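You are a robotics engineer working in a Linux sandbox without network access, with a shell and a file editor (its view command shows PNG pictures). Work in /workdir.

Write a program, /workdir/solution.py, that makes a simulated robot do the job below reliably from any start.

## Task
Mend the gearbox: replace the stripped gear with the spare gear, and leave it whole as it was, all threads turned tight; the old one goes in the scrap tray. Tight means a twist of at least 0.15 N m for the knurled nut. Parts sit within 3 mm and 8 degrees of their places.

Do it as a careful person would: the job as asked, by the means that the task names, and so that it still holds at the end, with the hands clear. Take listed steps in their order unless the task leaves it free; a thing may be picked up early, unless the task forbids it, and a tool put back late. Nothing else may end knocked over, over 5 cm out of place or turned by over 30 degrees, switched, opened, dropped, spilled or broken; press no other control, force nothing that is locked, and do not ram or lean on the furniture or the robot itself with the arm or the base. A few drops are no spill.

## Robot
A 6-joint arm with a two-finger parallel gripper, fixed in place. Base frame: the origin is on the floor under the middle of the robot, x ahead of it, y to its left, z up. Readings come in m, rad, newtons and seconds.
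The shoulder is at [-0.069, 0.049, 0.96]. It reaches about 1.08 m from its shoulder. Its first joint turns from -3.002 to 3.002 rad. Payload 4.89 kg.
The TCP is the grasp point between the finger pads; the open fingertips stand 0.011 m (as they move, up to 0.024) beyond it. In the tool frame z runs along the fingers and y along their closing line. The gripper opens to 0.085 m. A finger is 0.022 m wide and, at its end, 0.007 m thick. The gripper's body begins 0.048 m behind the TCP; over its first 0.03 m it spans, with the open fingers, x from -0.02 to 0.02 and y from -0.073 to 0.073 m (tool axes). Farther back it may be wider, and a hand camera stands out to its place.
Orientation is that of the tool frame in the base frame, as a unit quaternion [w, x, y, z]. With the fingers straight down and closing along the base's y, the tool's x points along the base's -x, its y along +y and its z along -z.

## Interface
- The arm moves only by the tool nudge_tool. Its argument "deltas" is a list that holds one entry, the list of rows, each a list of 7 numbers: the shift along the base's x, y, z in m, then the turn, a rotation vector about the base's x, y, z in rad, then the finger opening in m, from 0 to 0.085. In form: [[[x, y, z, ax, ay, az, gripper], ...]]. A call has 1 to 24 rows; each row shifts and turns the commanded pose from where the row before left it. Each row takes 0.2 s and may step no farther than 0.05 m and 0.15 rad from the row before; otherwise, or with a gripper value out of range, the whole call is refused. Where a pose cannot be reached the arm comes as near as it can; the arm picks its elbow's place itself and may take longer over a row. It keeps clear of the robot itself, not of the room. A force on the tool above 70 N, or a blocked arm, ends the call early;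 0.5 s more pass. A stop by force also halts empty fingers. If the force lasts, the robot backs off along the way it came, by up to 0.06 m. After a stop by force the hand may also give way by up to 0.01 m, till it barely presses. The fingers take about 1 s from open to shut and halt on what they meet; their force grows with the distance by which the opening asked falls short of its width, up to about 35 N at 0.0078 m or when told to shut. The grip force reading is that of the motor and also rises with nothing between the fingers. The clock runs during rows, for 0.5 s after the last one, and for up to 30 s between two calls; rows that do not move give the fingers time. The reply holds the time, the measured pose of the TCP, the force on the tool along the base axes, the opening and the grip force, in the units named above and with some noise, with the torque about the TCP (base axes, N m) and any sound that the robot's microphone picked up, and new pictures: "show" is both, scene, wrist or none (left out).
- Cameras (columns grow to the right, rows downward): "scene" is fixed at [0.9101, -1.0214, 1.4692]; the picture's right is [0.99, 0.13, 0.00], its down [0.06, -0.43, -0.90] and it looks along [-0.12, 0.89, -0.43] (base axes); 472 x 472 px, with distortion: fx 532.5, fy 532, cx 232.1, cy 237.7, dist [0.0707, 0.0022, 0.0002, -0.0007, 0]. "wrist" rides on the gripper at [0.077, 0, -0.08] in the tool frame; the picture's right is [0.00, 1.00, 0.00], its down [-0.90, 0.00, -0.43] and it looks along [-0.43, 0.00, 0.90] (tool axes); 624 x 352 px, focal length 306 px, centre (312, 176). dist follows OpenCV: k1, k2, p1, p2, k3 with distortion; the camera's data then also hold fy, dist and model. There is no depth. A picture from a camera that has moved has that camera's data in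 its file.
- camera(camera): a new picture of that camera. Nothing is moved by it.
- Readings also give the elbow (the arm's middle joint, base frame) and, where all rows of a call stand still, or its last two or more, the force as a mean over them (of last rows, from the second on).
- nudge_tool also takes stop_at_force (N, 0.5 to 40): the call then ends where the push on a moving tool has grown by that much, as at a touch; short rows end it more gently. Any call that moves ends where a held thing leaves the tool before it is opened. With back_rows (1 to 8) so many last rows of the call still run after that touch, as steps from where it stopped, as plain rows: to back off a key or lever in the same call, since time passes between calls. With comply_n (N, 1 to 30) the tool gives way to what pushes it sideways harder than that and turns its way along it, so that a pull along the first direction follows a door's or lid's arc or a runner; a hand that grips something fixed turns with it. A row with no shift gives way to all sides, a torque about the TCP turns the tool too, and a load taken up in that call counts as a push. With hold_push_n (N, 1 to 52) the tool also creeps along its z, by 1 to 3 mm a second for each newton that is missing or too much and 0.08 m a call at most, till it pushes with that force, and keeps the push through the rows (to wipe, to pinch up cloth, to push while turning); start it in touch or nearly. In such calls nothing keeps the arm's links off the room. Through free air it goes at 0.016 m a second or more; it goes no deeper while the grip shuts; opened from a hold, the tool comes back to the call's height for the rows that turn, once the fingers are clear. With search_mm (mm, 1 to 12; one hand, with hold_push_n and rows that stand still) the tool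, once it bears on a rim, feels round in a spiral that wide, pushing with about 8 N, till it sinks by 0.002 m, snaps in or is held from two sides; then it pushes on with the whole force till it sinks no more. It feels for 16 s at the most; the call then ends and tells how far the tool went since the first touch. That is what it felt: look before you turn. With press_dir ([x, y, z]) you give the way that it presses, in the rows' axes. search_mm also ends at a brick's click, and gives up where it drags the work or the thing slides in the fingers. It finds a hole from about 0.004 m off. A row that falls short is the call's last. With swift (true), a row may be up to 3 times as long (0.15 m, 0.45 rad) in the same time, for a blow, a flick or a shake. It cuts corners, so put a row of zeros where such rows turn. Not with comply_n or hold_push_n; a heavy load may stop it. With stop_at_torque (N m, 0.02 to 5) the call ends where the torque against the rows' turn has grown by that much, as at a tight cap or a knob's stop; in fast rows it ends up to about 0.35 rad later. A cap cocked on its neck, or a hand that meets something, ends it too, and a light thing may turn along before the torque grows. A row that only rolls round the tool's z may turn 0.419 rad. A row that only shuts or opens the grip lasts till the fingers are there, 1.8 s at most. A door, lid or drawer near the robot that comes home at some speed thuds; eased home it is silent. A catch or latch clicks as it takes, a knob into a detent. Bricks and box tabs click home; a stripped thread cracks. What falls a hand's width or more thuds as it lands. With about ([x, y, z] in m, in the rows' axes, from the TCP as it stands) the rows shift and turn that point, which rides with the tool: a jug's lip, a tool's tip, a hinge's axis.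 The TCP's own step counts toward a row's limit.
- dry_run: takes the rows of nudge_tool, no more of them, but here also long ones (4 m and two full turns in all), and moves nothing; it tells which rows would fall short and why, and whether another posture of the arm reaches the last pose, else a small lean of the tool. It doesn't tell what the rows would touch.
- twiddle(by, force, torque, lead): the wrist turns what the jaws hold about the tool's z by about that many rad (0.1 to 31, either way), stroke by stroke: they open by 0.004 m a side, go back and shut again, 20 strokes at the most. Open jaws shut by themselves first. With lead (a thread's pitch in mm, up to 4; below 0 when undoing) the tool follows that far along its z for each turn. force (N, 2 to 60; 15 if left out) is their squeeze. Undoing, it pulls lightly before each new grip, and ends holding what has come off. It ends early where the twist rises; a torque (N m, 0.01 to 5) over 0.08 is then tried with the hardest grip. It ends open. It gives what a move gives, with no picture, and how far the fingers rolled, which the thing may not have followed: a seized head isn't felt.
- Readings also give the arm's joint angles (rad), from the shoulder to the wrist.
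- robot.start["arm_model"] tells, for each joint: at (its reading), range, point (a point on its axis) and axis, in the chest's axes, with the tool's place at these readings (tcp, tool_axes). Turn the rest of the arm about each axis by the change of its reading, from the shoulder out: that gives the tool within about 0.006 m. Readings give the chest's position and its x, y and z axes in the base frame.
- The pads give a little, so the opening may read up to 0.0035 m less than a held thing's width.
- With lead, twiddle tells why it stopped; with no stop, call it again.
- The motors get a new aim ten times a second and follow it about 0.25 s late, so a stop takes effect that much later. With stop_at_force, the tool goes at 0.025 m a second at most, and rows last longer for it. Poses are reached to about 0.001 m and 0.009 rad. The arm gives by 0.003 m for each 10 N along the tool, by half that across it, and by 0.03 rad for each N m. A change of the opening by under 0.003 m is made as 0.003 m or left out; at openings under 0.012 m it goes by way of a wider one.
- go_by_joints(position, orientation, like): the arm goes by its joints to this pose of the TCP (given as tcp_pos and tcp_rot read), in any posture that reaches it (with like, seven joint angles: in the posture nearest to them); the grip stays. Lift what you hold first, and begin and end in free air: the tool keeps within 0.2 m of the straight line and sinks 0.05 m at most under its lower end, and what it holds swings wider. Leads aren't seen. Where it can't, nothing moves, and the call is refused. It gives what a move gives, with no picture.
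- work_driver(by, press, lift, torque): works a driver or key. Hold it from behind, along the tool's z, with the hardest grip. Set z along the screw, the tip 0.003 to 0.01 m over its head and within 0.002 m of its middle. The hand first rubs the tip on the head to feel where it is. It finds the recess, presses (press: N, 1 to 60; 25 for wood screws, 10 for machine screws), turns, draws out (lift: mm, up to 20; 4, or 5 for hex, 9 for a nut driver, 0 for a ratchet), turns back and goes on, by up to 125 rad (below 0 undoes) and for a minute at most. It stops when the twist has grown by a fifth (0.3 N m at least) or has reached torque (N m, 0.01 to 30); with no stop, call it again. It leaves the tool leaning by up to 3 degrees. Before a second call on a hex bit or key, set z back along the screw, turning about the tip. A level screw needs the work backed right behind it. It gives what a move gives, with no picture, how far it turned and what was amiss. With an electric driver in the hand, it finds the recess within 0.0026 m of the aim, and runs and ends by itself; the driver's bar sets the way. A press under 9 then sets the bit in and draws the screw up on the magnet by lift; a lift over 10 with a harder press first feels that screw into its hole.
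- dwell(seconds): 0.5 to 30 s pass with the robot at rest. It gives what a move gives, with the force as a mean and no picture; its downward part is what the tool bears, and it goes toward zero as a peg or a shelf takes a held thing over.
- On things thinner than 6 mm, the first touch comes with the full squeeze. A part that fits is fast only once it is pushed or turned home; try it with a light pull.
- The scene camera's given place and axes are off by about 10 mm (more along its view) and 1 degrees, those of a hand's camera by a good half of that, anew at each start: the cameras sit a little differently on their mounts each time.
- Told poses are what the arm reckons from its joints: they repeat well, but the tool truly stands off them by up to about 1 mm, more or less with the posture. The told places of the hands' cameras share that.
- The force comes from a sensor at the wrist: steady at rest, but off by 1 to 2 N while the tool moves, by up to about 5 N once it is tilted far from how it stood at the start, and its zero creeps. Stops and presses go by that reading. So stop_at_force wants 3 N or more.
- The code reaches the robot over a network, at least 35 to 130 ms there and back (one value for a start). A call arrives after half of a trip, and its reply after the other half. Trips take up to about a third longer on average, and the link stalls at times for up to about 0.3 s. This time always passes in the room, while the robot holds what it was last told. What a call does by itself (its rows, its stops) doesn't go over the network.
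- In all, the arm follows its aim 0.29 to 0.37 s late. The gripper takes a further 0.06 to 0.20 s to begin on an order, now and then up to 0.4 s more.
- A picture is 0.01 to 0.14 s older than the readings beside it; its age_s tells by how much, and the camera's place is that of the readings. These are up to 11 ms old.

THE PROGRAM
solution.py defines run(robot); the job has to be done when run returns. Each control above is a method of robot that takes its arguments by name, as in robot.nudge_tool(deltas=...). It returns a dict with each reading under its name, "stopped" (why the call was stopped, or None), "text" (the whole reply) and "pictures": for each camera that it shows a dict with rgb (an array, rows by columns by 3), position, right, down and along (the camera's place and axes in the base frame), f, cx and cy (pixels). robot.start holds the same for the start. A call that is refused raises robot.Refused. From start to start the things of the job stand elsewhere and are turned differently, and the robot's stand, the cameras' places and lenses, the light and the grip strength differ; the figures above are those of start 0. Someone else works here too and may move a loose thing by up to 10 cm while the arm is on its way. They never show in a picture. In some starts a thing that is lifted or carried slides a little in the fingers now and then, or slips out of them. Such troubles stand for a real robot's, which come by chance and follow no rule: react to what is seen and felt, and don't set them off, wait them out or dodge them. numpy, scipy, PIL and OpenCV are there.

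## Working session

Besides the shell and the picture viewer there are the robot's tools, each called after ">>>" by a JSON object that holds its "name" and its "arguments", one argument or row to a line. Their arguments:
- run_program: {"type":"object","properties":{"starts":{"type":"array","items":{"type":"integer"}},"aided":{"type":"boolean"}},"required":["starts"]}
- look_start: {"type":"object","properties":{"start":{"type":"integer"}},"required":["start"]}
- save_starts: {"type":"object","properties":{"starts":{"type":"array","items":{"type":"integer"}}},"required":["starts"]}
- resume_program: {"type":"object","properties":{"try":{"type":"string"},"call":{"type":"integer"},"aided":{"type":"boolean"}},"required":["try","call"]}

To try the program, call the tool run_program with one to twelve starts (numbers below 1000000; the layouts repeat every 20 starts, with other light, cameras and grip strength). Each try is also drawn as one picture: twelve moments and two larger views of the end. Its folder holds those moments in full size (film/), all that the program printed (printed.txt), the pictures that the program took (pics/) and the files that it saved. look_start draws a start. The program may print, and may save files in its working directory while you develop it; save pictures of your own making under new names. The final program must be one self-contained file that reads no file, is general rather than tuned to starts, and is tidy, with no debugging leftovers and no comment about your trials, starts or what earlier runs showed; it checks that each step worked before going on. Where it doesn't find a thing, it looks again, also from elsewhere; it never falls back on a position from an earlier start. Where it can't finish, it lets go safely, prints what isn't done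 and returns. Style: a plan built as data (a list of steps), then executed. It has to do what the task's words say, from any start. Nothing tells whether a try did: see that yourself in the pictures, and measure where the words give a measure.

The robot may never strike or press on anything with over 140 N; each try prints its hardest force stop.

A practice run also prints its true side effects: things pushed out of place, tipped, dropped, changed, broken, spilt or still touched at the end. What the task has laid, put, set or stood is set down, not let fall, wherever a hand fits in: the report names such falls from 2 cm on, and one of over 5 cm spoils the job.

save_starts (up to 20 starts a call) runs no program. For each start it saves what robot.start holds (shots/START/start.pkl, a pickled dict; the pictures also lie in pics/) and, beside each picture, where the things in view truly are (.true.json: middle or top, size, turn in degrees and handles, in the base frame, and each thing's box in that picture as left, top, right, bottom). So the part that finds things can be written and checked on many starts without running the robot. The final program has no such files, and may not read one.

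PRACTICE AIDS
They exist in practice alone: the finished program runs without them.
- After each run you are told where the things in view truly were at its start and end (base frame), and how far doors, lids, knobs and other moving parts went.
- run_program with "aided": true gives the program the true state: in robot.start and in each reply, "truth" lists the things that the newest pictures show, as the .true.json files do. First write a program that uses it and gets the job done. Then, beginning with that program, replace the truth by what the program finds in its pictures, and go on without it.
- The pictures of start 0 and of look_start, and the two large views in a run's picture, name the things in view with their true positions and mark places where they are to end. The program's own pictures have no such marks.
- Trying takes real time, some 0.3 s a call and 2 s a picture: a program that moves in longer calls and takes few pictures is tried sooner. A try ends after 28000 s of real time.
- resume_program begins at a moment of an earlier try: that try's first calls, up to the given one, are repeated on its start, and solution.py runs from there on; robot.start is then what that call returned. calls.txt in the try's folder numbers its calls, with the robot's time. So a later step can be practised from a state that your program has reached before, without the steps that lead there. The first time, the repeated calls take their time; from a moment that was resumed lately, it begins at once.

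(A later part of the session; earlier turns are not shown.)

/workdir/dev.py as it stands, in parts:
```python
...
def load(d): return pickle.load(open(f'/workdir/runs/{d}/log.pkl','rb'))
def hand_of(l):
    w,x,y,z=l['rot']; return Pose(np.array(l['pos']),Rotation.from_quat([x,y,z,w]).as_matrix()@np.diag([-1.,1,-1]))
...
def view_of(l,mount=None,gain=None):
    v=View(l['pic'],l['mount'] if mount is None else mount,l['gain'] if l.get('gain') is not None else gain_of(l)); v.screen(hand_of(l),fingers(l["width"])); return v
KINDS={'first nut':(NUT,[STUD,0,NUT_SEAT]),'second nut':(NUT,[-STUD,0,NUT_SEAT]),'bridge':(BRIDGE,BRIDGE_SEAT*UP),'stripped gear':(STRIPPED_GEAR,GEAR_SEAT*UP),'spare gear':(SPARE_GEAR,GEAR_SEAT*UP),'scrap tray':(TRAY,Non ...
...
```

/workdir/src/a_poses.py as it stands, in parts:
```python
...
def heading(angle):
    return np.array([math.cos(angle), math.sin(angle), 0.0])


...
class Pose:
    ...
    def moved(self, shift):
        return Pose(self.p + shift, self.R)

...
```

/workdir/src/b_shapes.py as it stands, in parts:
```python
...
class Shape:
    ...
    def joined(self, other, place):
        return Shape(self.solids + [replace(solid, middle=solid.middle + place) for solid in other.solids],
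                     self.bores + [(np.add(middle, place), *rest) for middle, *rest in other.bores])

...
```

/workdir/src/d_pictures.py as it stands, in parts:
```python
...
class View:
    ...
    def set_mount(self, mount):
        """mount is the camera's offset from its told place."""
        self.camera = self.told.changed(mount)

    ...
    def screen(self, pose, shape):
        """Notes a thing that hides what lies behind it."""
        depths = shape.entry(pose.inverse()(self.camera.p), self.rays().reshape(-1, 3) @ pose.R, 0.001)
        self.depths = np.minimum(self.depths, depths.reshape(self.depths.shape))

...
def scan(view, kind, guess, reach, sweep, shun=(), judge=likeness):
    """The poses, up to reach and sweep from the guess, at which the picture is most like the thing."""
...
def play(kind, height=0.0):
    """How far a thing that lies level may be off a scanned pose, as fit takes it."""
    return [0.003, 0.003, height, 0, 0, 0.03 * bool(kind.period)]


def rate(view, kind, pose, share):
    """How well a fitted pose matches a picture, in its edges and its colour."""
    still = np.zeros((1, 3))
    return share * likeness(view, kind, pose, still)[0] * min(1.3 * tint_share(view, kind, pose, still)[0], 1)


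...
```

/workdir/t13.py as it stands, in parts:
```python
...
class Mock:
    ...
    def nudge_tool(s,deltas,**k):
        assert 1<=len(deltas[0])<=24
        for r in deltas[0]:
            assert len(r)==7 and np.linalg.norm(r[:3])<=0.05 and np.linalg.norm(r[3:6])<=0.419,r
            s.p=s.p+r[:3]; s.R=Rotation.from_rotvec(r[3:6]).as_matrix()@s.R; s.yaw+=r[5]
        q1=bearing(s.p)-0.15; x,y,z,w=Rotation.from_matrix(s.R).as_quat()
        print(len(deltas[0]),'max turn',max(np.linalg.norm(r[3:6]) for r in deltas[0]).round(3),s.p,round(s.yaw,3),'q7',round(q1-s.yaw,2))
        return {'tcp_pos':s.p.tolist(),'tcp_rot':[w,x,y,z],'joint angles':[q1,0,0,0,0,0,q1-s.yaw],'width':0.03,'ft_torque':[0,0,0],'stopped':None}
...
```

```bash
cd /workdir && grep -h "triangulate" runs/023*/dev.txt runs/028*/dev.txt | awk '{gsub(/[],]/,"",$5); printf "%s ", $5}' | fold -w 200; echo; grep -h MOUNT runs/023*/dev.txt | sed -E 's/.*gearbox//' | tr '\n' ' '; echo;  for d in runs/023_start10[0-9] runs/023_start11* runs/028_start1{12,19,23}; do echo -n "${d: -3} "; awk '/STEP put the spare/{p=1} /STEP put the bridge/{p=0} p' $d/dev.txt | grep "feel<work_down" | sed -E 's/.*, ([0-9.]+)\] q7.*F \[.*, (.*)\] Tz.*/\1(\2)/' | tr '\n' ' '; echo; done
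cat > solution.py <<'E'
def run(robot):
    print(robot.start['text'][:300])
    def show(r):
        print(r['tcp_pos'],r['joint angles'][6],r['force'],r['ft_torque'],[(o['name'][:5],o.get('centre')[2],o.get('yaw'),o.get('tilt')) for o in r['truth'] if o['name'].endswith(' gear') and 'strip' not in o['name']])
    r=robot.nudge_tool(deltas=[[[0,0,0,0,0,0,0.0]]],show='both'); show(r); print(r['tcp_rot'],[(o['name'],o.get('centre')) for o in r['truth'] if 'gear' in o['name']])
    for twist in (0.07, -0.14, 0.21, -0.25):
        robot.nudge_tool(deltas=[[[0,0,0.001,0,0,0,0.0]]])
        r=robot.nudge_tool(deltas=[[[0,0,0,0,0,-twist,0.0]]],show='wrist'); show(r)
        r=robot.nudge_tool(deltas=[[[0,0,-0.0012,0,0,0,0.0]]*7],stop_at_force=4,show='wrist'); show(r)
        if not r['stopped']: break
E
```

```text
758.9 748.3 747.8 749.0 760.6 750.6 749.8 749.8 760.3 750.4 751.0 750.2 760.3 750.6 751.5 751.3 760.2 750.6 750.3 751.1 758.3 748.2 748.4 749.2 748.2 750.2 759.8 750.2 750.7 750.0 759.1 750.2 750.9 75
0.3 750.9 750.1 757.9 748.9 749.4 748.9 749.4 759.7 750.2 750.3 750.0 750.0 760.5 750.6 750.6 750.2 758.1 748.5 748.1 749.0 759.2 749.2 749.0 749.5 749.4 760.0 760.4 749.7 749.5 749.9 759.2 749.3 749.
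1 749.2 
 [732.3, 440.5, 748.8] -65.74437306049983  [620.5, 578.8, 750.0] -20.20433368657858  [773.9, 432.2, 750.4] -65.8897362475819  [635.3, 550.3, 750.6] -60.46052300188901  [725.1, 414.5, 750.1] -21.09826014905763  [658.4, 555.0, 748.6] -67.28125903544513  [684.5, 327.9, 750.5] -90.70266214920883  [668.1, 338.3, 750.3] -57.36087668273228  [699.7, 350.8, 748.7] -29.374232909675968  [727.7, 387.4, 749.7] -15.637316451561658  [633.1, 521.8, 750.5] -70.15678160753622  [755.6, 496.3, 748.3] -45.43390437665206 
100 824.9(0.2) 824.9(0.5) 
101 826.0(0.4) 825.8(1.1) 
102 838.2(-0.9) 839.2(-1.4) 828.3(0.4) 
103 830.0(0.5) 828.2(0.9) 
104 852.4(0.1) 830.0(0.2) 831.2(0.3) 825.6(0.4) 
105 834.0(0.3) 834.9(-0.2) 825.0(-1.0) 
106 854.2(1.2) 854.4(1.0) 830.3(0.7) 827.4(1.3) 
107 827.9(0.5) 825.6(0.6) 
108 824.9(-0.4) 824.5(0.2) 
109 842.2(-0.5) 843.3(-1.8) 836.9(-0.4) 838.1(-0.9) 824.0(1.3) 
110 827.0(0.0) 825.4(0.5) 
111 853.5(0.9) 853.3(0.9) 853.6(0.7) 853.5(0.8) 853.4(0.8) 839.1(-0.1) 839.7(-1.0) 826.6(1.2) 
112 825.2(-0.4) 824.8(0.3) 
119 832.3(-0.4) 832.9(-0.7) 826.8(0.4) 
123 827.3(0.5) 825.8(0.8) 
```

>>> {"name": "resume_program", "arguments": {
  "try": "027_start119",
  "call": 203,
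  "aided": true
}}

```text
start 119: the program ran to its end; ended at 371 s after 13 calls; force stops 0; side effects: gb new is still touched; picture: runs/030_start119/film.png
truly, at the start (base frame, m): gearbox middle [0.652, 0.52, 0.789], turned 4.0 degrees; black gear middle [0.625, 0.518, 0.798], turned 4.0 degrees; metal gear middle [0.679, 0.522, 0.798], turned 4.0 degrees; spare gear middle [0.802, 0.401, 0.771], turned -57.0 degrees; gearbox bridge middle [0.652, 0.52, 0.815], turned 4.0 degrees; knurled nut middle [0.586, 0.515, 0.826], turned 4.0 degrees; knurled nut middle [0.718, 0.524, 0.826], turned 4.0 degrees; stripped gear middle [0.652, 0.52, 0.799], turned 4.0 degrees; scrap top [0.496, 0.768, 0.754], turned -40.0 degrees; scrap tray middle [0.496, 0.768, 0.762], turned -40.0 degrees
truly, at the end (base frame, m): gearbox middle [0.652, 0.521, 0.789], turned 4.0 degrees; black gear middle [0.625, 0.519, 0.798], turned 4.0 degrees; metal gear middle [0.679, 0.522, 0.798], turned 4.0 degrees; spare gear middle [0.651, 0.521, 0.811], turned -13.0 degrees; gearbox bridge middle [0.655, 0.622, 0.754], turned 4.0 degrees; knurled nut middle [0.773, 0.524, 0.757], turned 2.0 degrees; stripped gear middle [0.498, 0.769, 0.765], turned 57.0 degrees; pliers middle [0.842, 0.584, 0.758], turned -28.0 degrees; spares block middle [0.802, 0.401, 0.761], turned -57.0 degrees; pin header offcut middle [0.662, 0.719, 0.751], turned -65.0 degrees; lamp circuit board middle [0.739, 0.711, 0.761], turned -54.0 degrees; solder reel middle [0.664, 0.771, 0.761], turned -45.0 degrees; scrap tray middle [0.496, 0.768, 0.762], turned -40.0 degrees; brass wool middle [0.792, 0.806, 0.772], slid to -0.0 (shut 0.0, open 0.012); blue wire offcut middle [0.962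, 0.562, 0.751]; brass tip cleaner middle [0.792, 0.806, 0.765], turned -45.0 degrees
truly, parts that move: brass wool slides from 0 (shut) to 12 (open) mm: -0 at the start, -0 to -0 on the way, -0 at the end
time_s: 355.9
tcp_pos: [0.6504, 0.5206, 0.8375]
tcp_rot: [0.04, -0.03, 0.999, 0.001]
force: [1.5, 1.4, 1.2]
ft_torque: [-0.16, 0.18, -0.01]
width: 0.0148
grip_force: 33.6
joint angles: [0.564, 0.82, 0.0, 1.22, 2.112, 1.609, 0.503]
elbow: [0.3191, 0.1721, 1.2499]
joints allow a turn about the tool's 
[0.6504, 0.5206, 0.8375] 0.503 [1.3, 1.3, 0.4] [-0.17, 0.17, 0.0] [('black', 0.798, 4.0, 0), ('metal', 0.798, 4.0, 0), ('spare', 0.812, -19.0, 4)]
[0.04, -0.03, 0.999, 0.001] [('gearbox', [0.652, 0.521, 0.789]), ('black gear', [0.625, 0.519, 0.798]), ('metal gear', [0.679, 0.522, 0.798]), ('spare gear', [0.651, 0.521, 0.812]), ('gearbox bridge', [0.655, 0.622, 0.754]), ('stripped gear', [0.498, 0.769, 0.765])]
[0.6505, 0.5208, 0.8384] 0.567 [1.3, 1.2, -0.4] [-0.17, 0.19, -0.01] [('black', 0.798, 4.0, 0), ('metal', 0.798, 4.0, 0), ('spare', 0.813, -22.0, 4)]
[0.6505, 0.5207, 0.8373] 0.567 [1.7, 1.5, 0.0] [-0.16, 0.21, -0.01] [('black', 0.798, 4.0, 0), ('metal', 0.798, 4.0, 0), ('spare', 0.812, -22.0, 4)]
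[0.6504, 0.5205, 0.8381] 0.431 [0.8, 0.8, -1.6] [-0.19, 0.16, -0.02] [('black', 0.798, 4.0, 0), ('metal', 0.798, 4.0, 0), ('spare', 0.812, -15.0, 3)]
[0.6506, 0.5207, 0.8371] 0.433 [1.5, 1.1, -0.5] [-0.14, 0.18, -0.01] [('black', 0.798, 4.0, 0), ('metal', 0.798, 4.0, 0), ('spare', 0.812, -15.0, 3)]
[0.6503, 0.5207, 0.8382] 0.642 [1.1, 0.1, -0.6] [-0.08, 0.14, -0.01] [('black', 0.798, 4.0, 0), ('metal', 0.798, 4.0, 0), ('spare', 0.813, -27.0, 4)]
[0.6505, 0.5206, 0.8367] 0.642 [1.7, 1.0, -1.5] [-0.1, 0.18, -0.01] [('black', 0.798, 4.0, 0), ('metal', 0.798, 4.0, 0), ('spare', 0.811, -27.0, 4)]
[0.6507, 0.5204, 0.8372] 0.389 [0.4, 0.1, -2.6] [-0.08, 0.15, -0.01] [('black', 0.798, 4.0, 0), ('metal', 0.798, 4.0, 0), ('spare', 0.812, -13.0, 3)]
[0.6506, 0.5204, 0.8369] 0.389 [0.5, 0.3, -0.8] [-0.05, 0.11, 0.0] [('black', 0.798, 4.0, 0), ('metal', 0.798, 4.0, 0), ('spare', 0.811, -13.0, 3)]
```

```bash
cd /workdir && cat > solution.py <<'E'
def run(robot):
    def show(r):
        print(r['tcp_pos'],r['tcp_rot'],r['force'],r['ft_torque'],[(o['name'][:5],o.get('centre'),o.get('yaw'),o.get('tilt')) for o in r['truth'] if o['name'] in ('spare gear',)],r['stopped'] and 'STOP')
    r=robot.nudge_tool(deltas=[[[0,0,0,0,0,0,0.0]]],show='wrist'); show(r); print([(o['name'],o.get('centre'),o.get('yaw')) for o in r['truth'] if 'gear' in o['name']])
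    for k in range(10):
        r=robot.nudge_tool(deltas=[[[0,0,-0.001,0,0,0,0.0]]*2],stop_at_force=4,show='wrist'); show(r)
        if r['stopped']: break
    r=robot.nudge_tool(deltas=[[[0,0,0,0,0,0,0.022]]*3],show='wrist'); show(r)
    print([(o['name'],o.get('centre'),o.get('yaw')) for o in r['truth'] if 'gear' in o['name']])
E
```

```text
(no output)
```

>>> {"name": "resume_program", "arguments": {
  "try": "027_start119",
  "call": 202,
  "aided": true
}}

```text
start 119: the program ran to its end; ended at 366 s after 12 calls; force stops 0; side effects: none; picture: runs/031_start119/film.png
truly, at the start (base frame, m): gearbox middle [0.652, 0.52, 0.789], turned 4.0 degrees; black gear middle [0.625, 0.518, 0.798], turned 4.0 degrees; metal gear middle [0.679, 0.522, 0.798], turned 4.0 degrees; spare gear middle [0.802, 0.401, 0.771], turned -57.0 degrees; gearbox bridge middle [0.652, 0.52, 0.815], turned 4.0 degrees; knurled nut middle [0.586, 0.515, 0.826], turned 4.0 degrees; knurled nut middle [0.718, 0.524, 0.826], turned 4.0 degrees; stripped gear middle [0.652, 0.52, 0.799], turned 4.0 degrees; scrap top [0.496, 0.768, 0.754], turned -40.0 degrees; scrap tray middle [0.496, 0.768, 0.762], turned -40.0 degrees
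truly, at the end (base frame, m): gearbox middle [0.652, 0.521, 0.789], turned 4.0 degrees; black gear middle [0.625, 0.519, 0.798], turned 4.0 degrees; metal gear middle [0.679, 0.522, 0.798], turned 4.0 degrees; spare gear middle [0.651, 0.521, 0.799], turned -19.0 degrees; gearbox bridge middle [0.655, 0.622, 0.754], turned 4.0 degrees; knurled nut middle [0.773, 0.524, 0.757], turned 2.0 degrees; stripped gear middle [0.498, 0.769, 0.765], turned 57.0 degrees; pliers middle [0.842, 0.584, 0.758], turned -28.0 degrees; spares block middle [0.802, 0.401, 0.761], turned -57.0 degrees; lamp circuit board middle [0.739, 0.711, 0.761], turned -54.0 degrees; solder reel middle [0.664, 0.771, 0.761], turned -45.0 degrees; pin header offcut middle [0.815, 0.726, 0.751], turned 55.0 degrees; scrap tray middle [0.496, 0.768, 0.762], turned -40.0 degrees; brass wool middle [0.792, 0.806, 0.772], slid to -0.0 (shut 0.0, open 0.012); blue wire offcut middle [0.962, 0.562, 0.751]; brass tip cleaner middle [0.792, 0.806, 0.765], turned -45.0 degrees
truly, parts that move: brass wool slides from 0 (shut) to 12 (open) mm: -0 at the start, -0 to -0 on the way, -0 at the end
[0.6502, 0.5204, 0.8561] [0.041, -0.03, 0.999, 0.001] [0.5, 0.0, -0.6] [0.0, 0.04, -0.01] [('spare', [0.651, 0.52, 0.831], -19.0, 4)] None
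[('gearbox', [0.652, 0.521, 0.789], 4.0), ('black gear', [0.625, 0.519, 0.798], 4.0), ('metal gear', [0.679, 0.522, 0.798], 4.0), ('spare gear', [0.651, 0.52, 0.831], -19.0), ('gearbox bridge', [0.655, 0.622, 0.754], 4.0), ('stripped gear', [0.498, 0.769, 0.765], 57.0)]
[0.6503, 0.5204, 0.8539] [0.041, -0.03, 0.999, 0.001] [0.9, 0.3, -0.4] [-0.05, 0.12, 0.0] [('spare', [0.651, 0.52, 0.828], -19.0, 4)] None
[0.6503, 0.5204, 0.8518] [0.041, -0.03, 0.999, 0.001] [0.8, -0.1, -0.1] [0.01, 0.1, 0.0] [('spare', [0.651, 0.52, 0.826], -19.0, 4)] None
[0.6503, 0.5204, 0.8496] [0.041, -0.03, 0.999, 0.001] [0.7, 0.4, -0.6] [-0.06, 0.09, 0.0] [('spare', [0.651, 0.52, 0.824], -19.0, 4)] None
[0.6504, 0.5203, 0.8475] [0.041, -0.03, 0.999, 0.001] [0.7, 0.8, -0.6] [-0.11, 0.08, -0.01] [('spare', [0.651, 0.52, 0.822], -19.0, 4)] None
[0.6504, 0.5206, 0.8456] [0.041, -0.03, 0.999, 0.001] [1.0, 0.4, -0.1] [-0.06, 0.14, 0.0] [('spare', [0.651, 0.52, 0.82], -19.0, 4)] None
[0.6503, 0.5205, 0.8437] [0.041, -0.03, 0.999, 0.001] [1.2, 0.5, 0.1] [-0.09, 0.17, 0.0] [('spare', [0.651, 0.52, 0.818], -19.0, 4)] None
[0.6502, 0.5205, 0.8418] [0.041, -0.03, 0.999, 0.001] [0.9, 0.8, 0.3] [-0.12, 0.12, 0.0] [('spare', [0.651, 0.52, 0.816], -19.0, 4)] None
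[0.6502, 0.5205, 0.8401] [0.041, -0.03, 0.999, 0.001] [0.9, 0.7, 0.8] [-0.06, 0.13, 0.0] [('spare', [0.651, 0.52, 0.815], -19.0, 4)] None
[0.6505, 0.5205, 0.8386] [0.041, -0.03, 0.999, 0.002] [1.4, 1.1, 2.5] [-0.12, 0.2, -0.01] [('spare', [0.651, 0.521, 0.813], -19.0, 4)] None
[0.6504, 0.5207, 0.8375] [0.04, -0.03, 0.999, 0.002] [1.0, 0.7, 4.3] [-0.12, 0.21, -0.01] [('spare', [0.651, 0.521, 0.812], -19.0, 4)] None
[0.6505, 0.5206, 0.8355] [0.04, -0.03, 0.999, 0.002] [0.7, 1.1, -0.3] [-0.15, 0.09, -0.01] [('spare', [0.651, 0.521, 0.799], -19.0, 0)] None
[('gearbox', [0.652, 0.521, 0.789], 4.0), ('black gear', [0.625, 0.519, 0.798], 4.0), ('metal gear', [0.679, 0.522, 0.798], 4.0), ('spare gear', [0.651, 0.521, 0.799], -19.0), ('gearbox bridge', [0.655, 0.622, 0.754], 4.0), ('stripped gear', [0.498, 0.769, 0.765], 57.0)]
```

>>> {"name": "resume_program", "arguments": {
  "try": "027_start123",
  "call": 200,
  "aided": true
}}

```text
start 123: the program ran to its end; ended at 366 s after 12 calls; force stops 0; side effects: none; picture: runs/032_start123/film.png
truly, at the start (base frame, m): gearbox middle [0.634, 0.55, 0.789], turned -60.0 degrees; metal gear middle [0.647, 0.526, 0.798], turned -60.0 degrees; spare gear middle [0.852, 0.389, 0.771], turned -58.0 degrees; gearbox bridge middle [0.634, 0.55, 0.815], turned -60.0 degrees; scrap top [0.483, 0.669, 0.754], turned -26.0 degrees
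truly, at the end (base frame, m): gearbox middle [0.635, 0.55, 0.789], turned -60.0 degrees; black gear middle [0.621, 0.573, 0.798], turned -60.0 degrees; metal gear middle [0.648, 0.527, 0.798], turned -60.0 degrees; spare gear middle [0.635, 0.55, 0.799], turned 97.0 degrees; gearbox bridge middle [0.728, 0.589, 0.754], turned -60.0 degrees; knurled nut middle [0.601, 0.671, 0.757], turned -120.0 degrees; stripped gear middle [0.484, 0.668, 0.765], turned -125.0 degrees; scrap top [0.483, 0.669, 0.754], turned -26.0 degrees; pin header offcut middle [0.698, 0.683, 0.751], turned -65.0 degrees; lamp circuit board middle [0.774, 0.675, 0.761], turned -54.0 degrees; scrap tray middle [0.483, 0.669, 0.762], turned -26.0 degrees; solder reel middle [0.7, 0.735, 0.761], turned -45.0 degrees; pliers middle [0.878, 0.548, 0.758], turned -28.0 degrees; spares block middle [0.852, 0.39, 0.761], turned -58.0 degrees; brass tip cleaner middle [0.827, 0.771, 0.765], turned -45.0 degrees; steel parts dish middle [0.969, 0.672, 0.772], turned -45.0 degrees
[0.6353, 0.5488, 0.8571] [-0.036, 0.86, -0.503, -0.071] [0.0, -0.2, 0.2] [0.04, -0.01, 0.02] [('spare', [0.635, 0.549, 0.831], 97.0, 4)] None
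[('gearbox', [0.635, 0.55, 0.789], -60.0), ('metal gear', [0.648, 0.527, 0.798], -60.0), ('spare gear', [0.635, 0.549, 0.831], 97.0), ('gearbox bridge', [0.728, 0.589, 0.754], -60.0), ('stripped gear', [0.484, 0.668, 0.765], -125.0)]
[0.6352, 0.5484, 0.8548] [-0.036, 0.86, -0.503, -0.071] [0.0, -0.1, 0.4] [0.02, 0.01, 0.02] [('spare', [0.635, 0.549, 0.829], 97.0, 4)] None
[0.6352, 0.5489, 0.8529] [-0.036, 0.86, -0.503, -0.071] [-0.2, -0.1, 0.4] [0.02, -0.03, 0.02] [('spare', [0.635, 0.549, 0.827], 97.0, 4)] None
[0.6351, 0.5489, 0.8505] [-0.036, 0.86, -0.503, -0.071] [-0.1, -0.2, 0.2] [0.04, -0.01, 0.02] [('spare', [0.635, 0.549, 0.825], 97.0, 4)] None
[0.635, 0.5485, 0.849] [-0.039, 0.861, -0.503, -0.07] [1.5, 1.8, 0.8] [0.17, -0.06, 0.02] [('spare', [0.635, 0.549, 0.823], 97.0, 4)] None
[0.6352, 0.5488, 0.847] [-0.037, 0.86, -0.503, -0.07] [0.6, 0.7, 0.5] [0.08, 0.02, 0.03] [('spare', [0.635, 0.549, 0.821], 97.0, 4)] None
[0.6353, 0.5488, 0.8448] [-0.036, 0.86, -0.503, -0.071] [-0.1, 0.7, 0.1] [0.06, -0.04, 0.02] [('spare', [0.635, 0.549, 0.819], 97.0, 4)] None
[0.6351, 0.5487, 0.8435] [-0.038, 0.861, -0.503, -0.071] [0.2, 2.8, 1.2] [0.09, -0.07, 0.01] [('spare', [0.635, 0.549, 0.817], 97.0, 4)] None
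[0.6351, 0.5489, 0.8418] [-0.039, 0.861, -0.503, -0.07] [0.5, 2.9, 1.5] [0.12, -0.06, 0.01] [('spare', [0.635, 0.549, 0.816], 97.0, 4)] None
[0.635, 0.549, 0.8398] [-0.039, 0.861, -0.503, -0.07] [0.8, 2.8, 3.2] [0.12, -0.02, 0.01] [('spare', [0.635, 0.549, 0.814], 97.0, 4)] None
[0.635, 0.5489, 0.8389] [-0.039, 0.861, -0.503, -0.07] [0.5, 2.5, 3.9] [0.14, -0.04, 0.01] [('spare', [0.635, 0.55, 0.813], 97.0, 4)] None
[0.6349, 0.549, 0.8388] [-0.039, 0.861, -0.503, -0.069] [0.0, -0.3, 0.9] [0.05, 0.01, 0.02] [('spare', [0.635, 0.55, 0.799], 97.0, 0)] None
[('gearbox', [0.635, 0.55, 0.789], -60.0), ('black gear', [0.621, 0.573, 0.798], -60.0), ('metal gear', [0.648, 0.527, 0.798], -60.0), ('spare gear', [0.635, 0.55, 0.799], 97.0), ('gearbox bridge', [0.728, 0.589, 0.754], -60.0)]
```

```bash
cd /workdir && cat dev.py; cat t32.py; cat t34.py; cat sabotage.py; cat sub.py
```

```text
import pickle,glob,sys,os,time
for _f in sorted(glob.glob('/workdir/src/[a-z]_*.py')): exec(compile(open(_f).read(),_f,'exec'))
np.set_printoptions(precision=2,suppress=True,linewidth=200)
def load(d): return pickle.load(open(f'/workdir/runs/{d}/log.pkl','rb'))
def hand_of(l):
    w,x,y,z=l['rot']; return Pose(np.array(l['pos']),Rotation.from_quat([x,y,z,w]).as_matrix()@np.diag([-1.,1,-1]))
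def gain_of(l):
    rgb=l['pic']['rgb'].reshape(-1,3).astype(float); w=rgb[(rgb[:,0]>1.25*rgb[:,1])&(rgb[:,1]>1.3*rgb[:,2])]
    return WOOD/np.median(w,0)
def view_of(l,mount=None,gain=None):
    v=View(l['pic'],l['mount'] if mount is None else mount,l['gain'] if l.get('gain') is not None else gain_of(l)); v.screen(hand_of(l),fingers(l["width"])); return v
KINDS={'first nut':(NUT,[STUD,0,NUT_SEAT]),'second nut':(NUT,[-STUD,0,NUT_SEAT]),'bridge':(BRIDGE,BRIDGE_SEAT*UP),'stripped gear':(STRIPPED_GEAR,GEAR_SEAT*UP),'spare gear':(SPARE_GEAR,GEAR_SEAT*UP),'scrap tray':(TRAY,None)}
def screened(l,but):
    v=view_of(l); sh=CASING.shape
    for n in l['fitted']: sh=sh.joined(KINDS[n][0].shape,np.array(KINDS[n][1]))
    v.screen(Pose(*l['gearbox']),sh)
    for n,p in l['poses'].items():
        if n!=but and n not in l['fitted']: v.screen(Pose(*p),KINDS[n][0].bulk or KINDS[n][0].shape)
    return v
def draw(view,items,scale=2,mask=False,text=''):
    im=cv2.resize(np.clip(view.rgb,0,255).astype(np.uint8)[:,:,::-1],None,fx=scale,fy=scale,interpolation=cv2.INTER_CUBIC).copy()
    for shape,pose in items:
        pts,px,ac=view.outline(shape,pose)
        for p,q in zip(pts,px):
            cv2.circle(im,tuple(np.round(((q+0.5)*scale-0.5)*16).astype(int)),12,(0,0,255) if p['bore'] else (0,255,0) if p['colour'].any() else (255,255,0),-1,cv2.LINE_AA,4)
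    if mask:
        u,v=np.meshgrid(np.arange(624),np.arange(352)); d=np.stack([(u-view.centre[0])/view.focus[0],(v-view.centre[1])/view.focus[1],1+0*u],-1)
        m=cv2.resize(view.in_sight(view.camera(d*0.3)).astype(np.uint8),None,fx=scale,fy=scale,interpolation=0)
        im[cv2.morphologyEx(m,cv2.MORPH_GRADIENT,np.ones((2,2)))>0]=(255,0,255)
    cv2.putText(im,text,(5,20),0,0.6,(0,255,255),2)
    return im
def sheet(ims,cols=2,name='s'):
    h=max(i.shape[0] for i in ims); w=max(i.shape[1] for i in ims)
    ims=[np.pad(i,((0,h-i.shape[0]),(0,w-i.shape[1]),(0,0))) for i in ims]
    while len(ims)%cols: ims.append(ims[0]*0)
    cv2.imwrite(f'/workdir/tmp/{name}.png',np.vstack([np.hstack(ims[k:k+cols]) for k in range(0,len(ims),cols)]))
from t24 import *
import t18
ds=sys.argv[1:]
for d in ds:
    only=None
    if ':' in d: d,only=d.split(':'); only=[int(x) for x in only.split(',')]
    bm=map_of(d)
    for k,(i,ls,h) in enumerate(hunts(d)):
        if only and k not in only: continue
        o=truth_of(ls,h['part'],h['middle']); kind=KINDS[h['part']][0]
        views=[view_of(l) for l in ls]; [bm.discount(v,known_of(ls[-1],h['part'])) for v in views]; t=time.time()
        res=ranked(t18.discover(views,kind,h["middle"],bm))
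        dist=o and round(1000*apart(o['centre'],h['middle']))
        if not res: print(d,k,h['part'],dist,'none',flush=True); continue
        s,p=res[0]; c=p(kind.shape.corners.max(0)*UP/2); err=o and 1000*np.linalg.norm(c-o['centre'])
        print(d[1:],k,h['part'],'dist',dist,'tilt',o and o['tilt'],'TRUE' if o and err<8 else 'false',f'{s:.2f}@{math.degrees(p.tilt):.0f} err {err or 0:.0f}',(c*1000).round(),round(time.time()-t),flush=True)
from t24 import *
class FakeArm(Arm):
    def __init__(s): s.axis=np.array([0.06,0,0.96]); s.width=0.07
    def reaches(s,p): return True
def job_of(d,l,part):
    j=Job.__new__(Job); j.arm=FakeArm(); j.gearbox=Pose(*l['gearbox']); j.bench=l['bench']; j.bench_map=map_of(d); j.bumps=[]; j.held=None; j.reach=1.0; j.ahead=bearing(j.gearbox.p)
    j.things={n:Thing(n,k,None if s is None else np.array(s),fitted=n in l['fitted'],pose=Pose(*l['poses'][n]) if n in l['poses'] and n not in l['fitted'] else None) for n,(k,s) in KINDS.items()}
    j.things[part].astray=True; return j
def sdf(shape,pts):
    out=[]
    for s in shape.solids:
        q=np.abs(pts-s.middle)-s.half
        if s.round: q=np.column_stack([np.linalg.norm((pts-s.middle)[:,:2],axis=1)-s.half[0],q[:,2]])
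        out.append(np.linalg.norm(np.maximum(q,0),axis=1)+np.minimum(q.max(1),0))
    return np.min(out,0)
if __name__=='__main__':
  ims=[]
  for a in sys.argv[1:]:
    d,k=a.split(':'); i,ls,h=hunts(d)[int(k)]; j=job_of(d,ls[-1],h['part']); part=j.things[h['part']]; part.pose=Pose(*h['found'])
    for _ in range(3):
        t=time.time(); hand=j.best_grip(part); g=hand.inverse()@part.pose
        gaps=[sdf(j.assembly().shape,j.gearbox.inverse()(hand.moved(z*UP)(j.body(part.opening)[:-15]))).min() for z in np.arange(0,0.08,0.002)]
        print(a,'core in hand',g(part.kind.shape.solids[0].middle)*1000,'lean',round(hand.tilt,2),'yaw',round(math.degrees(wrap(hand.yaw-j.gearbox.yaw))),'gap',round(1000*gaps[0],1),round(1000*min(gaps),1),round(time.time()-t,1))
        j.bumps.append(hand.moved(0.03*UP))

# ---- practice only: let parts fall while they are carried
_rng=np.random.default_rng(); _send0=Arm.send; _S['drops']={}
def _send(self,rows,**guard):
    job=_S['job']; part=job and job.held
    far=len(rows)>3 and np.linalg.norm(np.sum(rows,0)[:2])>0.03
    if self.holding and part and not guard and far and not part.astray and _S['drops'].get(part.name,0)<DROPS[part.name] and _rng.random()<0.6:
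        _S['drops'][part.name]=_S['drops'].get(part.name,0)+1
        k=int(_rng.integers(max(len(rows)//3,2),len(rows))); _send0(self,rows[:k])
        ax=_rng.normal(size=2); ax=ax/np.linalg.norm(ax)*_rng.uniform(0,0.45); up=self.hand
        self.holding=False; _send0(self,np.tile([0,0,0.004,ax[0]/4,ax[1]/4,0],(4,1)))
        _w('DROP',part.name); self.opening=0.05; _send0(self,np.tile([*_rng.normal(size=2)*0.003,0,0,0,0],(3,1))); self.opening=0.0
        _send0(self,np.tile([0,0,0,-ax[0]/4,-ax[1]/4,0],(4,1))); _send0(self,np.zeros((4,6)))
        raise Setback('practice drop')
    return _send0(self,rows,**guard)
Arm.send=_send
DROPS={'first nut':1,'second nut':1,'bridge':1,'stripped gear':1,'spare gear':1}
def sub(f,a,b,n=1):
    f=[x for x in __import__('glob').glob(f'/workdir/src/{f}_*.py')][0]
    s=open(f).read(); assert s.count(a)>=1,(f,a); assert n==0 or s.count(a)==1,('many',a); open(f,'w').write(s.replace(a,b))
def between(f,a,b,new):
    f=[x for x in __import__('glob').glob(f'/workdir/src/{f}_*.py')][0]
    s=open(f).read(); i=s.index(a); j=s.index(b,i+1) if b else len(s); open(f,'w').write(s[:i]+new+s[j:])
```

```bash
cd /workdir && cat t24.py | head -60; cat t18.py | head -40; cat > t35.py <<'E'
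from dev import *
def assembly(fitted):
    kind=CASING
    for n in fitted:
        k,s=KINDS[n]; kind=replace(kind,shape=kind.shape.joined(k.shape,np.array(s)))
        if k is BRIDGE: kind=replace(kind,tint=BRIDGE.tint,marks=BRIDGE.marks+np.array(s))
    return kind
def held_view(l):
    v=view_of(l); v.screen(hand_of(l)@Pose(*l['grip']),KINDS[l['held']][0].shape); return v
rng=np.random.default_rng(0)
for d in sorted(os.path.basename(x) for x in glob.glob('runs/02[38]_*')):
    L=load(d)
    for a,b in zip(L,L[1:]):
        if a['tag'].startswith('look_from<sight_gearbox<slide_on') and b['tag'].startswith('look_from<slide_on'):
            kind=assembly(b['fitted']); g=Pose(*b['gearbox']); va,vb=held_view(a),held_view(b)
            p,s=fit([va,vb],kind.shape,g,play(CASING))
            q=max((rate(vb,kind,*fit([vb],kind.shape,r,play(kind))) for r in scan(vb,kind,g,0.006,0.05)),default=0)
            qa=rate(va,kind,*fit([va],kind.shape,g,play(kind)))
            out=[]
            for dist in (0.004,0.008,0.02,0.05):
                ss=[];qq=[]
                for ang in (0,PI/2,PI,0.7):
                    t0=vb.told; vb.told=t0.moved(dist*heading(g.yaw+ang)); vb.set_mount(b['mount'])
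                    ss.append(fit([va,vb],kind.shape,g,play(CASING))[1]); qq.append(rate(vb,kind,g,1.0))
                    vb.told=t0; vb.set_mount(b['mount'])
                out.append(f'{max(ss):.2f}/{max(qq):.2f}')
            print(d[1:],b['held'][:6],f'share {s:.2f} rate aside {qa:.2f} above {q:.2f} like {rate(vb,kind,p,1.0):.2f} moved',*out,flush=True)
E
timeout 550 python t35.py
```

```text
from t18 import *
import t18
def known_of(l,but=None):
    sh=CASING.shape
    for n in l['fitted']: sh=sh.joined(KINDS[n][0].shape,np.array(KINDS[n][1]))
    return [(Pose(*l['gearbox']),sh)]+[(Pose(*p),KINDS[n][0].bulk or KINDS[n][0].shape) for n,p in l['poses'].items() if n!=but and n not in l['fitted'] and n!=l['held']]
def map_of(d):
    L=load(d); j=[i for i,l in enumerate(L) if l['tag'].startswith('survey')][0]; l0=L[j]; bm=BenchMap(l0['gearbox'][0])
    for l in L[1:j+2]: bm.note(view_of(l,l0['mount']),known_of(l0))
    for l in L[j+2:j+5]:
        if 'hunt' not in l['tag'] and not l['held']: bm.note(view_of(l),known_of(l))
    return bm
if __name__=='__main__':
  ims=[]
  for a in sys.argv[2:]:
    d,k=a.split(':'); k=int(k); bm=map_of(d)
    i,ls,h=hunts(d)[k]; o=truth_of(ls,h['part'],h['middle']); kind=KINDS[h['part']][0]
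    views=[view_of(l) for l in ls]; [bm.discount(v,known_of(ls[-1],h['part'])) for v in views]; t=time.time()
    res=ranked(t18.discover(views,kind,h["middle"],bm)); cl=[(c[:2]*1000).round().tolist() for c in bm.clues(views,kind.tint)]
    if not res: print(a,'none',cl); continue
    p=res[0][1]
    print(a[4:],h['part'],o and (o['centre'],o['tilt']),'->',p(kind.shape.corners.max(0)*UP/2)*1000,' '.join(f'{s:.2f}@{math.degrees(q.tilt):.0f}' for s,q in res),cl,round(time.time()-t),flush=True)
    for v in views: ims.append(crop(draw(v,[(kind.shape,p)],2),v.project(p(kind.shape.solids[0].middle)),50,2))
  sheet(ims,6,sys.argv[1])
exec(open('dev.py').read())
def hunts(d):
    L=load(d); out=[]
    for i,l in enumerate(L):
        if 'hunt' in l: out.append((i,L[i-2:i+1],l['hunt']))
    return out
def truth_of(ls,part,mid):
    name={'first nut':'knurled nut','second nut':'knurled nut','bridge':'gearbox bridge'}.get(part,part)
    c=[o for l in ls for o in (l['truth'] or []) if o['name']==name]
    return min(c,key=lambda o:np.linalg.norm(np.array(o['centre'])-mid)) if c else None
def crop(im,c,r=50,s=1):
    x,y=np.rint(c*s).astype(int); im=np.pad(im,((r*s,r*s),(r*s,r*s),(0,0))); x=np.clip(x,0,im.shape[1]-2*r*s); y=np.clip(y,0,im.shape[0]-2*r*s); return im[y:y+2*r*s,x:x+2*r*s].copy()
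if __name__=='__main__':
    ims=[]
    for d,k in (('018_start81',1),('018_start84',2),('018_start87',3),('018_start90',0)):
        i,ls,h=hunts(d)[k]; o=truth_of(ls,h['part'],h['middle']); print(d,i,h['part'],o)
        for l in ls:
            v=screened(l,h['part']); im=draw(v,[],3); ims.append(crop(im,v.project(np.array(o['centre'])),50,3))
        m=cv2.resize(v.tinted(KINDS[h['part']][0].tint).astype(np.uint8)*255,None,fx=3,fy=3,interpolation=0)[:,:,None].repeat(3,2); ims.append(crop(m,v.project(np.array(o['centre'])),50,3))
    sheet(ims,4)
23_start100 spare  share 0.71 rate aside 0.37 above 0.45 like 0.59 moved 0.62/0.38 0.66/0.40 0.68/0.55 0.63/0.49
23_start100 bridge share 0.79 rate aside 0.43 above 0.48 like 0.62 moved 0.75/0.50 0.76/0.61 0.79/0.56 0.77/0.47
23_start100 first  share 0.80 rate aside 0.46 above 0.48 like 0.59 moved 0.63/0.26 0.60/0.26 0.60/0.24 0.59/0.20
23_start100 second share 0.90 rate aside 0.55 above 0.57 like 0.62 moved 0.62/0.28 0.61/0.26 0.63/0.23 0.63/0.19
23_start101 spare  share 0.63 rate aside 0.32 above 0.38 like 0.58 moved 0.54/0.33 0.56/0.38 0.56/0.49 0.56/0.44
23_start101 bridge share 0.71 rate aside 0.33 above 0.36 like 0.52 moved 0.72/0.53 0.71/0.55 0.71/0.54 0.67/0.45
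23_start101 first  share 0.80 rate aside 0.47 above 0.45 like 0.58 moved 0.62/0.27 0.63/0.28 0.60/0.24 0.62/0.22
23_start101 second share 0.78 rate aside 0.45 above 0.52 like 0.64 moved 0.59/0.25 0.58/0.26 0.56/0.21 0.58/0.16
23_start102 spare  share 0.61 rate aside 0.32 above 0.28 like 0.53 moved 0.55/0.48 0.54/0.51 0.54/0.50 0.49/0.36
23_start102 bridge share 0.76 rate aside 0.41 above 0.35 like 0.54 moved 0.73/0.46 0.77/0.57 0.75/0.50 0.75/0.43
23_start102 first  share 0.83 rate aside 0.55 above 0.54 like 0.63 moved 0.63/0.27 0.61/0.27 0.61/0.26 0.60/0.21
23_start102 second share 0.79 rate aside 0.52 above 0.58 like 0.67 moved 0.59/0.32 0.58/0.33 0.57/0.28 0.62/0.23
23_start103 spare  share 0.56 rate aside 0.28 above 0.30 like 0.55 moved 0.54/0.45 0.49/0.44 0.52/0.56 0.49/0.47
23_start103 bridge share 0.73 rate aside 0.40 above 0.44 like 0.62 moved 0.64/0.45 0.67/0.60 0.69/0.47 0.69/0.49
23_start103 first  share 0.84 rate aside 0.52 above 0.54 like 0.63 moved 0.65/0.29 0.61/0.29 0.60/0.27 0.59/0.22
23_start103 second share 0.87 rate aside 0.56 above 0.59 like 0.68 moved 0.61/0.31 0.61/0.29 0.61/0.25 0.63/0.21
23_start104 spare  share 0.59 rate aside 0.33 above 0.29 like 0.54 moved 0.53/0.34 0.56/0.36 0.59/0.50 0.56/0.45
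23_start104 bridge share 0.69 rate aside 0.37 above 0.38 like 0.54 moved 0.61/0.39 0.64/0.50 0.66/0.40 0.64/0.39
23_start104 first  share 0.74 rate aside 0.48 above 0.42 like 0.57 moved 0.60/0.26 0.59/0.27 0.56/0.23 0.56/0.18
23_start104 second share 0.76 rate aside 0.42 above 0.51 like 0.63 moved 0.52/0.29 0.53/0.26 0.50/0.20 0.51/0.15
23_start105 spare  share 0.65 rate aside 0.39 above 0.32 like 0.55 moved 0.64/0.41 0.61/0.42 0.63/0.56 0.61/0.48
23_start105 bridge share 0.77 rate aside 0.41 above 0.52 like 0.65 moved 0.70/0.43 0.75/0.62 0.73/0.46 0.74/0.48
23_start105 first  share 0.85 rate aside 0.55 above 0.54 like 0.63 moved 0.66/0.30 0.66/0.31 0.63/0.28 0.63/0.22
23_start105 second share 0.87 rate aside 0.56 above 0.61 like 0.67 moved 0.63/0.29 0.64/0.30 0.61/0.24 0.64/0.18
23_start106 spare  share 0.61 rate aside 0.35 above 0.31 like 0.52 moved 0.61/0.43 0.59/0.44 0.59/0.46 0.59/0.34
23_start106 bridge share 0.78 rate aside 0.44 above 0.39 like 0.55 moved 0.70/0.37 0.74/0.54 0.74/0.38 0.74/0.40
23_start106 first  share 0.84 rate aside 0.55 above 0.53 like 0.62 moved 0.67/0.31 0.65/0.29 0.64/0.28 0.63/0.22
23_start106 second share 0.89 rate aside 0.53 above 0.57 like 0.64 moved 0.68/0.30 0.65/0.28 0.63/0.21 0.64/0.15
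23_start107 spare  share 0.63 rate aside 0.34 above 0.34 like 0.51 moved 0.56/0.29 0.53/0.26 0.56/0.33 0.54/0.34
23_start107 bridge share 0.70 rate aside 0.34 above 0.31 like 0.48 moved 0.61/0.31 0.62/0.33 0.66/0.32 0.66/0.35
23_start107 first  share 0.78 rate aside 0.49 above 0.44 like 0.55 moved 0.60/0.24 0.59/0.25 0.57/0.22 0.56/0.18
23_start107 second share 0.78 rate aside 0.44 above 0.54 like 0.63 moved 0.57/0.26 0.57/0.25 0.55/0.18 0.53/0.14
23_start108 spare  share 0.57 rate aside 0.33 above 0.31 like 0.55 moved 0.52/0.30 0.52/0.28 0.52/0.34 0.54/0.37
23_start108 bridge share 0.67 rate aside 0.34 above 0.32 like 0.49 moved 0.60/0.36 0.58/0.36 0.63/0.36 0.63/0.36
23_start108 first  share 0.77 rate aside 0.45 above 0.44 like 0.57 moved 0.61/0.25 0.59/0.27 0.57/0.22 0.57/0.18
23_start108 second share 0.80 rate aside 0.47 above 0.56 like 0.66 moved 0.58/0.27 0.56/0.27 0.55/0.20 0.56/0.17
23_start109 spare  share 0.62 rate aside 0.35 above 0.38 like 0.60 moved 0.53/0.37 0.53/0.38 0.55/0.45 0.53/0.46
23_start109 bridge share 0.73 rate aside 0.39 above 0.45 like 0.60 moved 0.64/0.42 0.67/0.58 0.67/0.45 0.68/0.45
23_start109 first  share 0.82 rate aside 0.50 above 0.48 like 0.58 moved 0.63/0.29 0.61/0.26 0.60/0.23 0.59/0.19
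23_start109 second share 0.80 rate aside 0.45 above 0.55 like 0.65 moved 0.58/0.26 0.56/0.26 0.56/0.22 0.56/0.16
23_start110 spare  share 0.63 rate aside 0.38 above 0.44 like 0.65 moved 0.55/0.38 0.56/0.46 0.57/0.47 0.57/0.49
23_start110 bridge share 0.72 rate aside 0.41 above 0.43 like 0.63 moved 0.65/0.46 0.68/0.55 0.69/0.48 0.68/0.45
23_start110 first  share 0.85 rate aside 0.52 above 0.53 like 0.61 moved 0.64/0.29 0.64/0.29 0.61/0.26 0.62/0.21
23_start110 second share 0.86 rate aside 0.53 above 0.59 like 0.67 moved 0.62/0.30 0.61/0.31 0.60/0.23 0.62/0.18
23_start111 spare  share 0.62 rate aside 0.31 above 0.32 like 0.52 moved 0.57/0.43 0.59/0.44 0.57/0.48 0.52/0.33
23_start111 bridge share 0.71 rate aside 0.38 above 0.40 like 0.60 moved 0.63/0.43 0.64/0.44 0.66/0.45 0.68/0.44
23_start111 first  share 0.82 rate aside 0.53 above 0.52 like 0.64 moved 0.62/0.32 0.61/0.33 0.58/0.28 0.59/0.25
23_start111 second share 0.87 rate aside 0.54 above 0.63 like 0.69 moved 0.61/0.29 0.59/0.27 0.57/0.22 0.60/0.19
28_start112 spare  share 0.59 rate aside 0.36 above 0.38 like 0.62 moved 0.54/0.40 0.49/0.35 0.52/0.41 0.55/0.47
28_start112 bridge share 0.69 rate aside 0.40 above 0.37 like 0.60 moved 0.62/0.44 0.62/0.45 0.66/0.43 0.68/0.44
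28_start112 first  share 0.83 rate aside 0.51 above 0.53 like 0.63 moved 0.63/0.30 0.60/0.28 0.58/0.25 0.58/0.20
28_start112 second share 0.85 rate aside 0.50 above 0.59 like 0.66 moved 0.58/0.27 0.57/0.29 0.56/0.21 0.57/0.18
28_start119 spare  share 0.58 rate aside 0.31 above 0.31 like 0.55 moved 0.54/0.39 0.56/0.34 0.55/0.50 0.52/0.43
28_start119 bridge share 0.62 rate aside 0.30 above 0.28 like 0.50 moved 0.61/0.49 0.62/0.49 0.60/0.48 0.60/0.41
28_start119 first  share 0.76 rate aside 0.46 above 0.47 like 0.59 moved 0.59/0.30 0.56/0.29 0.56/0.26 0.56/0.19
28_start119 second share 0.75 rate aside 0.41 above 0.50 like 0.64 moved 0.54/0.27 0.51/0.26 0.50/0.22 0.52/0.17
28_start123 spare  share 0.62 rate aside 0.34 above 0.40 like 0.56 moved 0.60/0.43 0.58/0.43 0.60/0.50 0.59/0.44
28_start123 bridge share 0.80 rate aside 0.43 above 0.55 like 0.67 moved 0.71/0.47 0.72/0.55 0.74/0.49 0.74/0.51
28_start123 first  share 0.83 rate aside 0.53 above 0.53 like 0.62 moved 0.64/0.29 0.63/0.29 0.61/0.29 0.61/0.23
28_start123 second share 0.86 rate aside 0.57 above 0.62 like 0.68 moved 0.68/0.31 0.65/0.31 0.63/0.25 0.65/0.20
```

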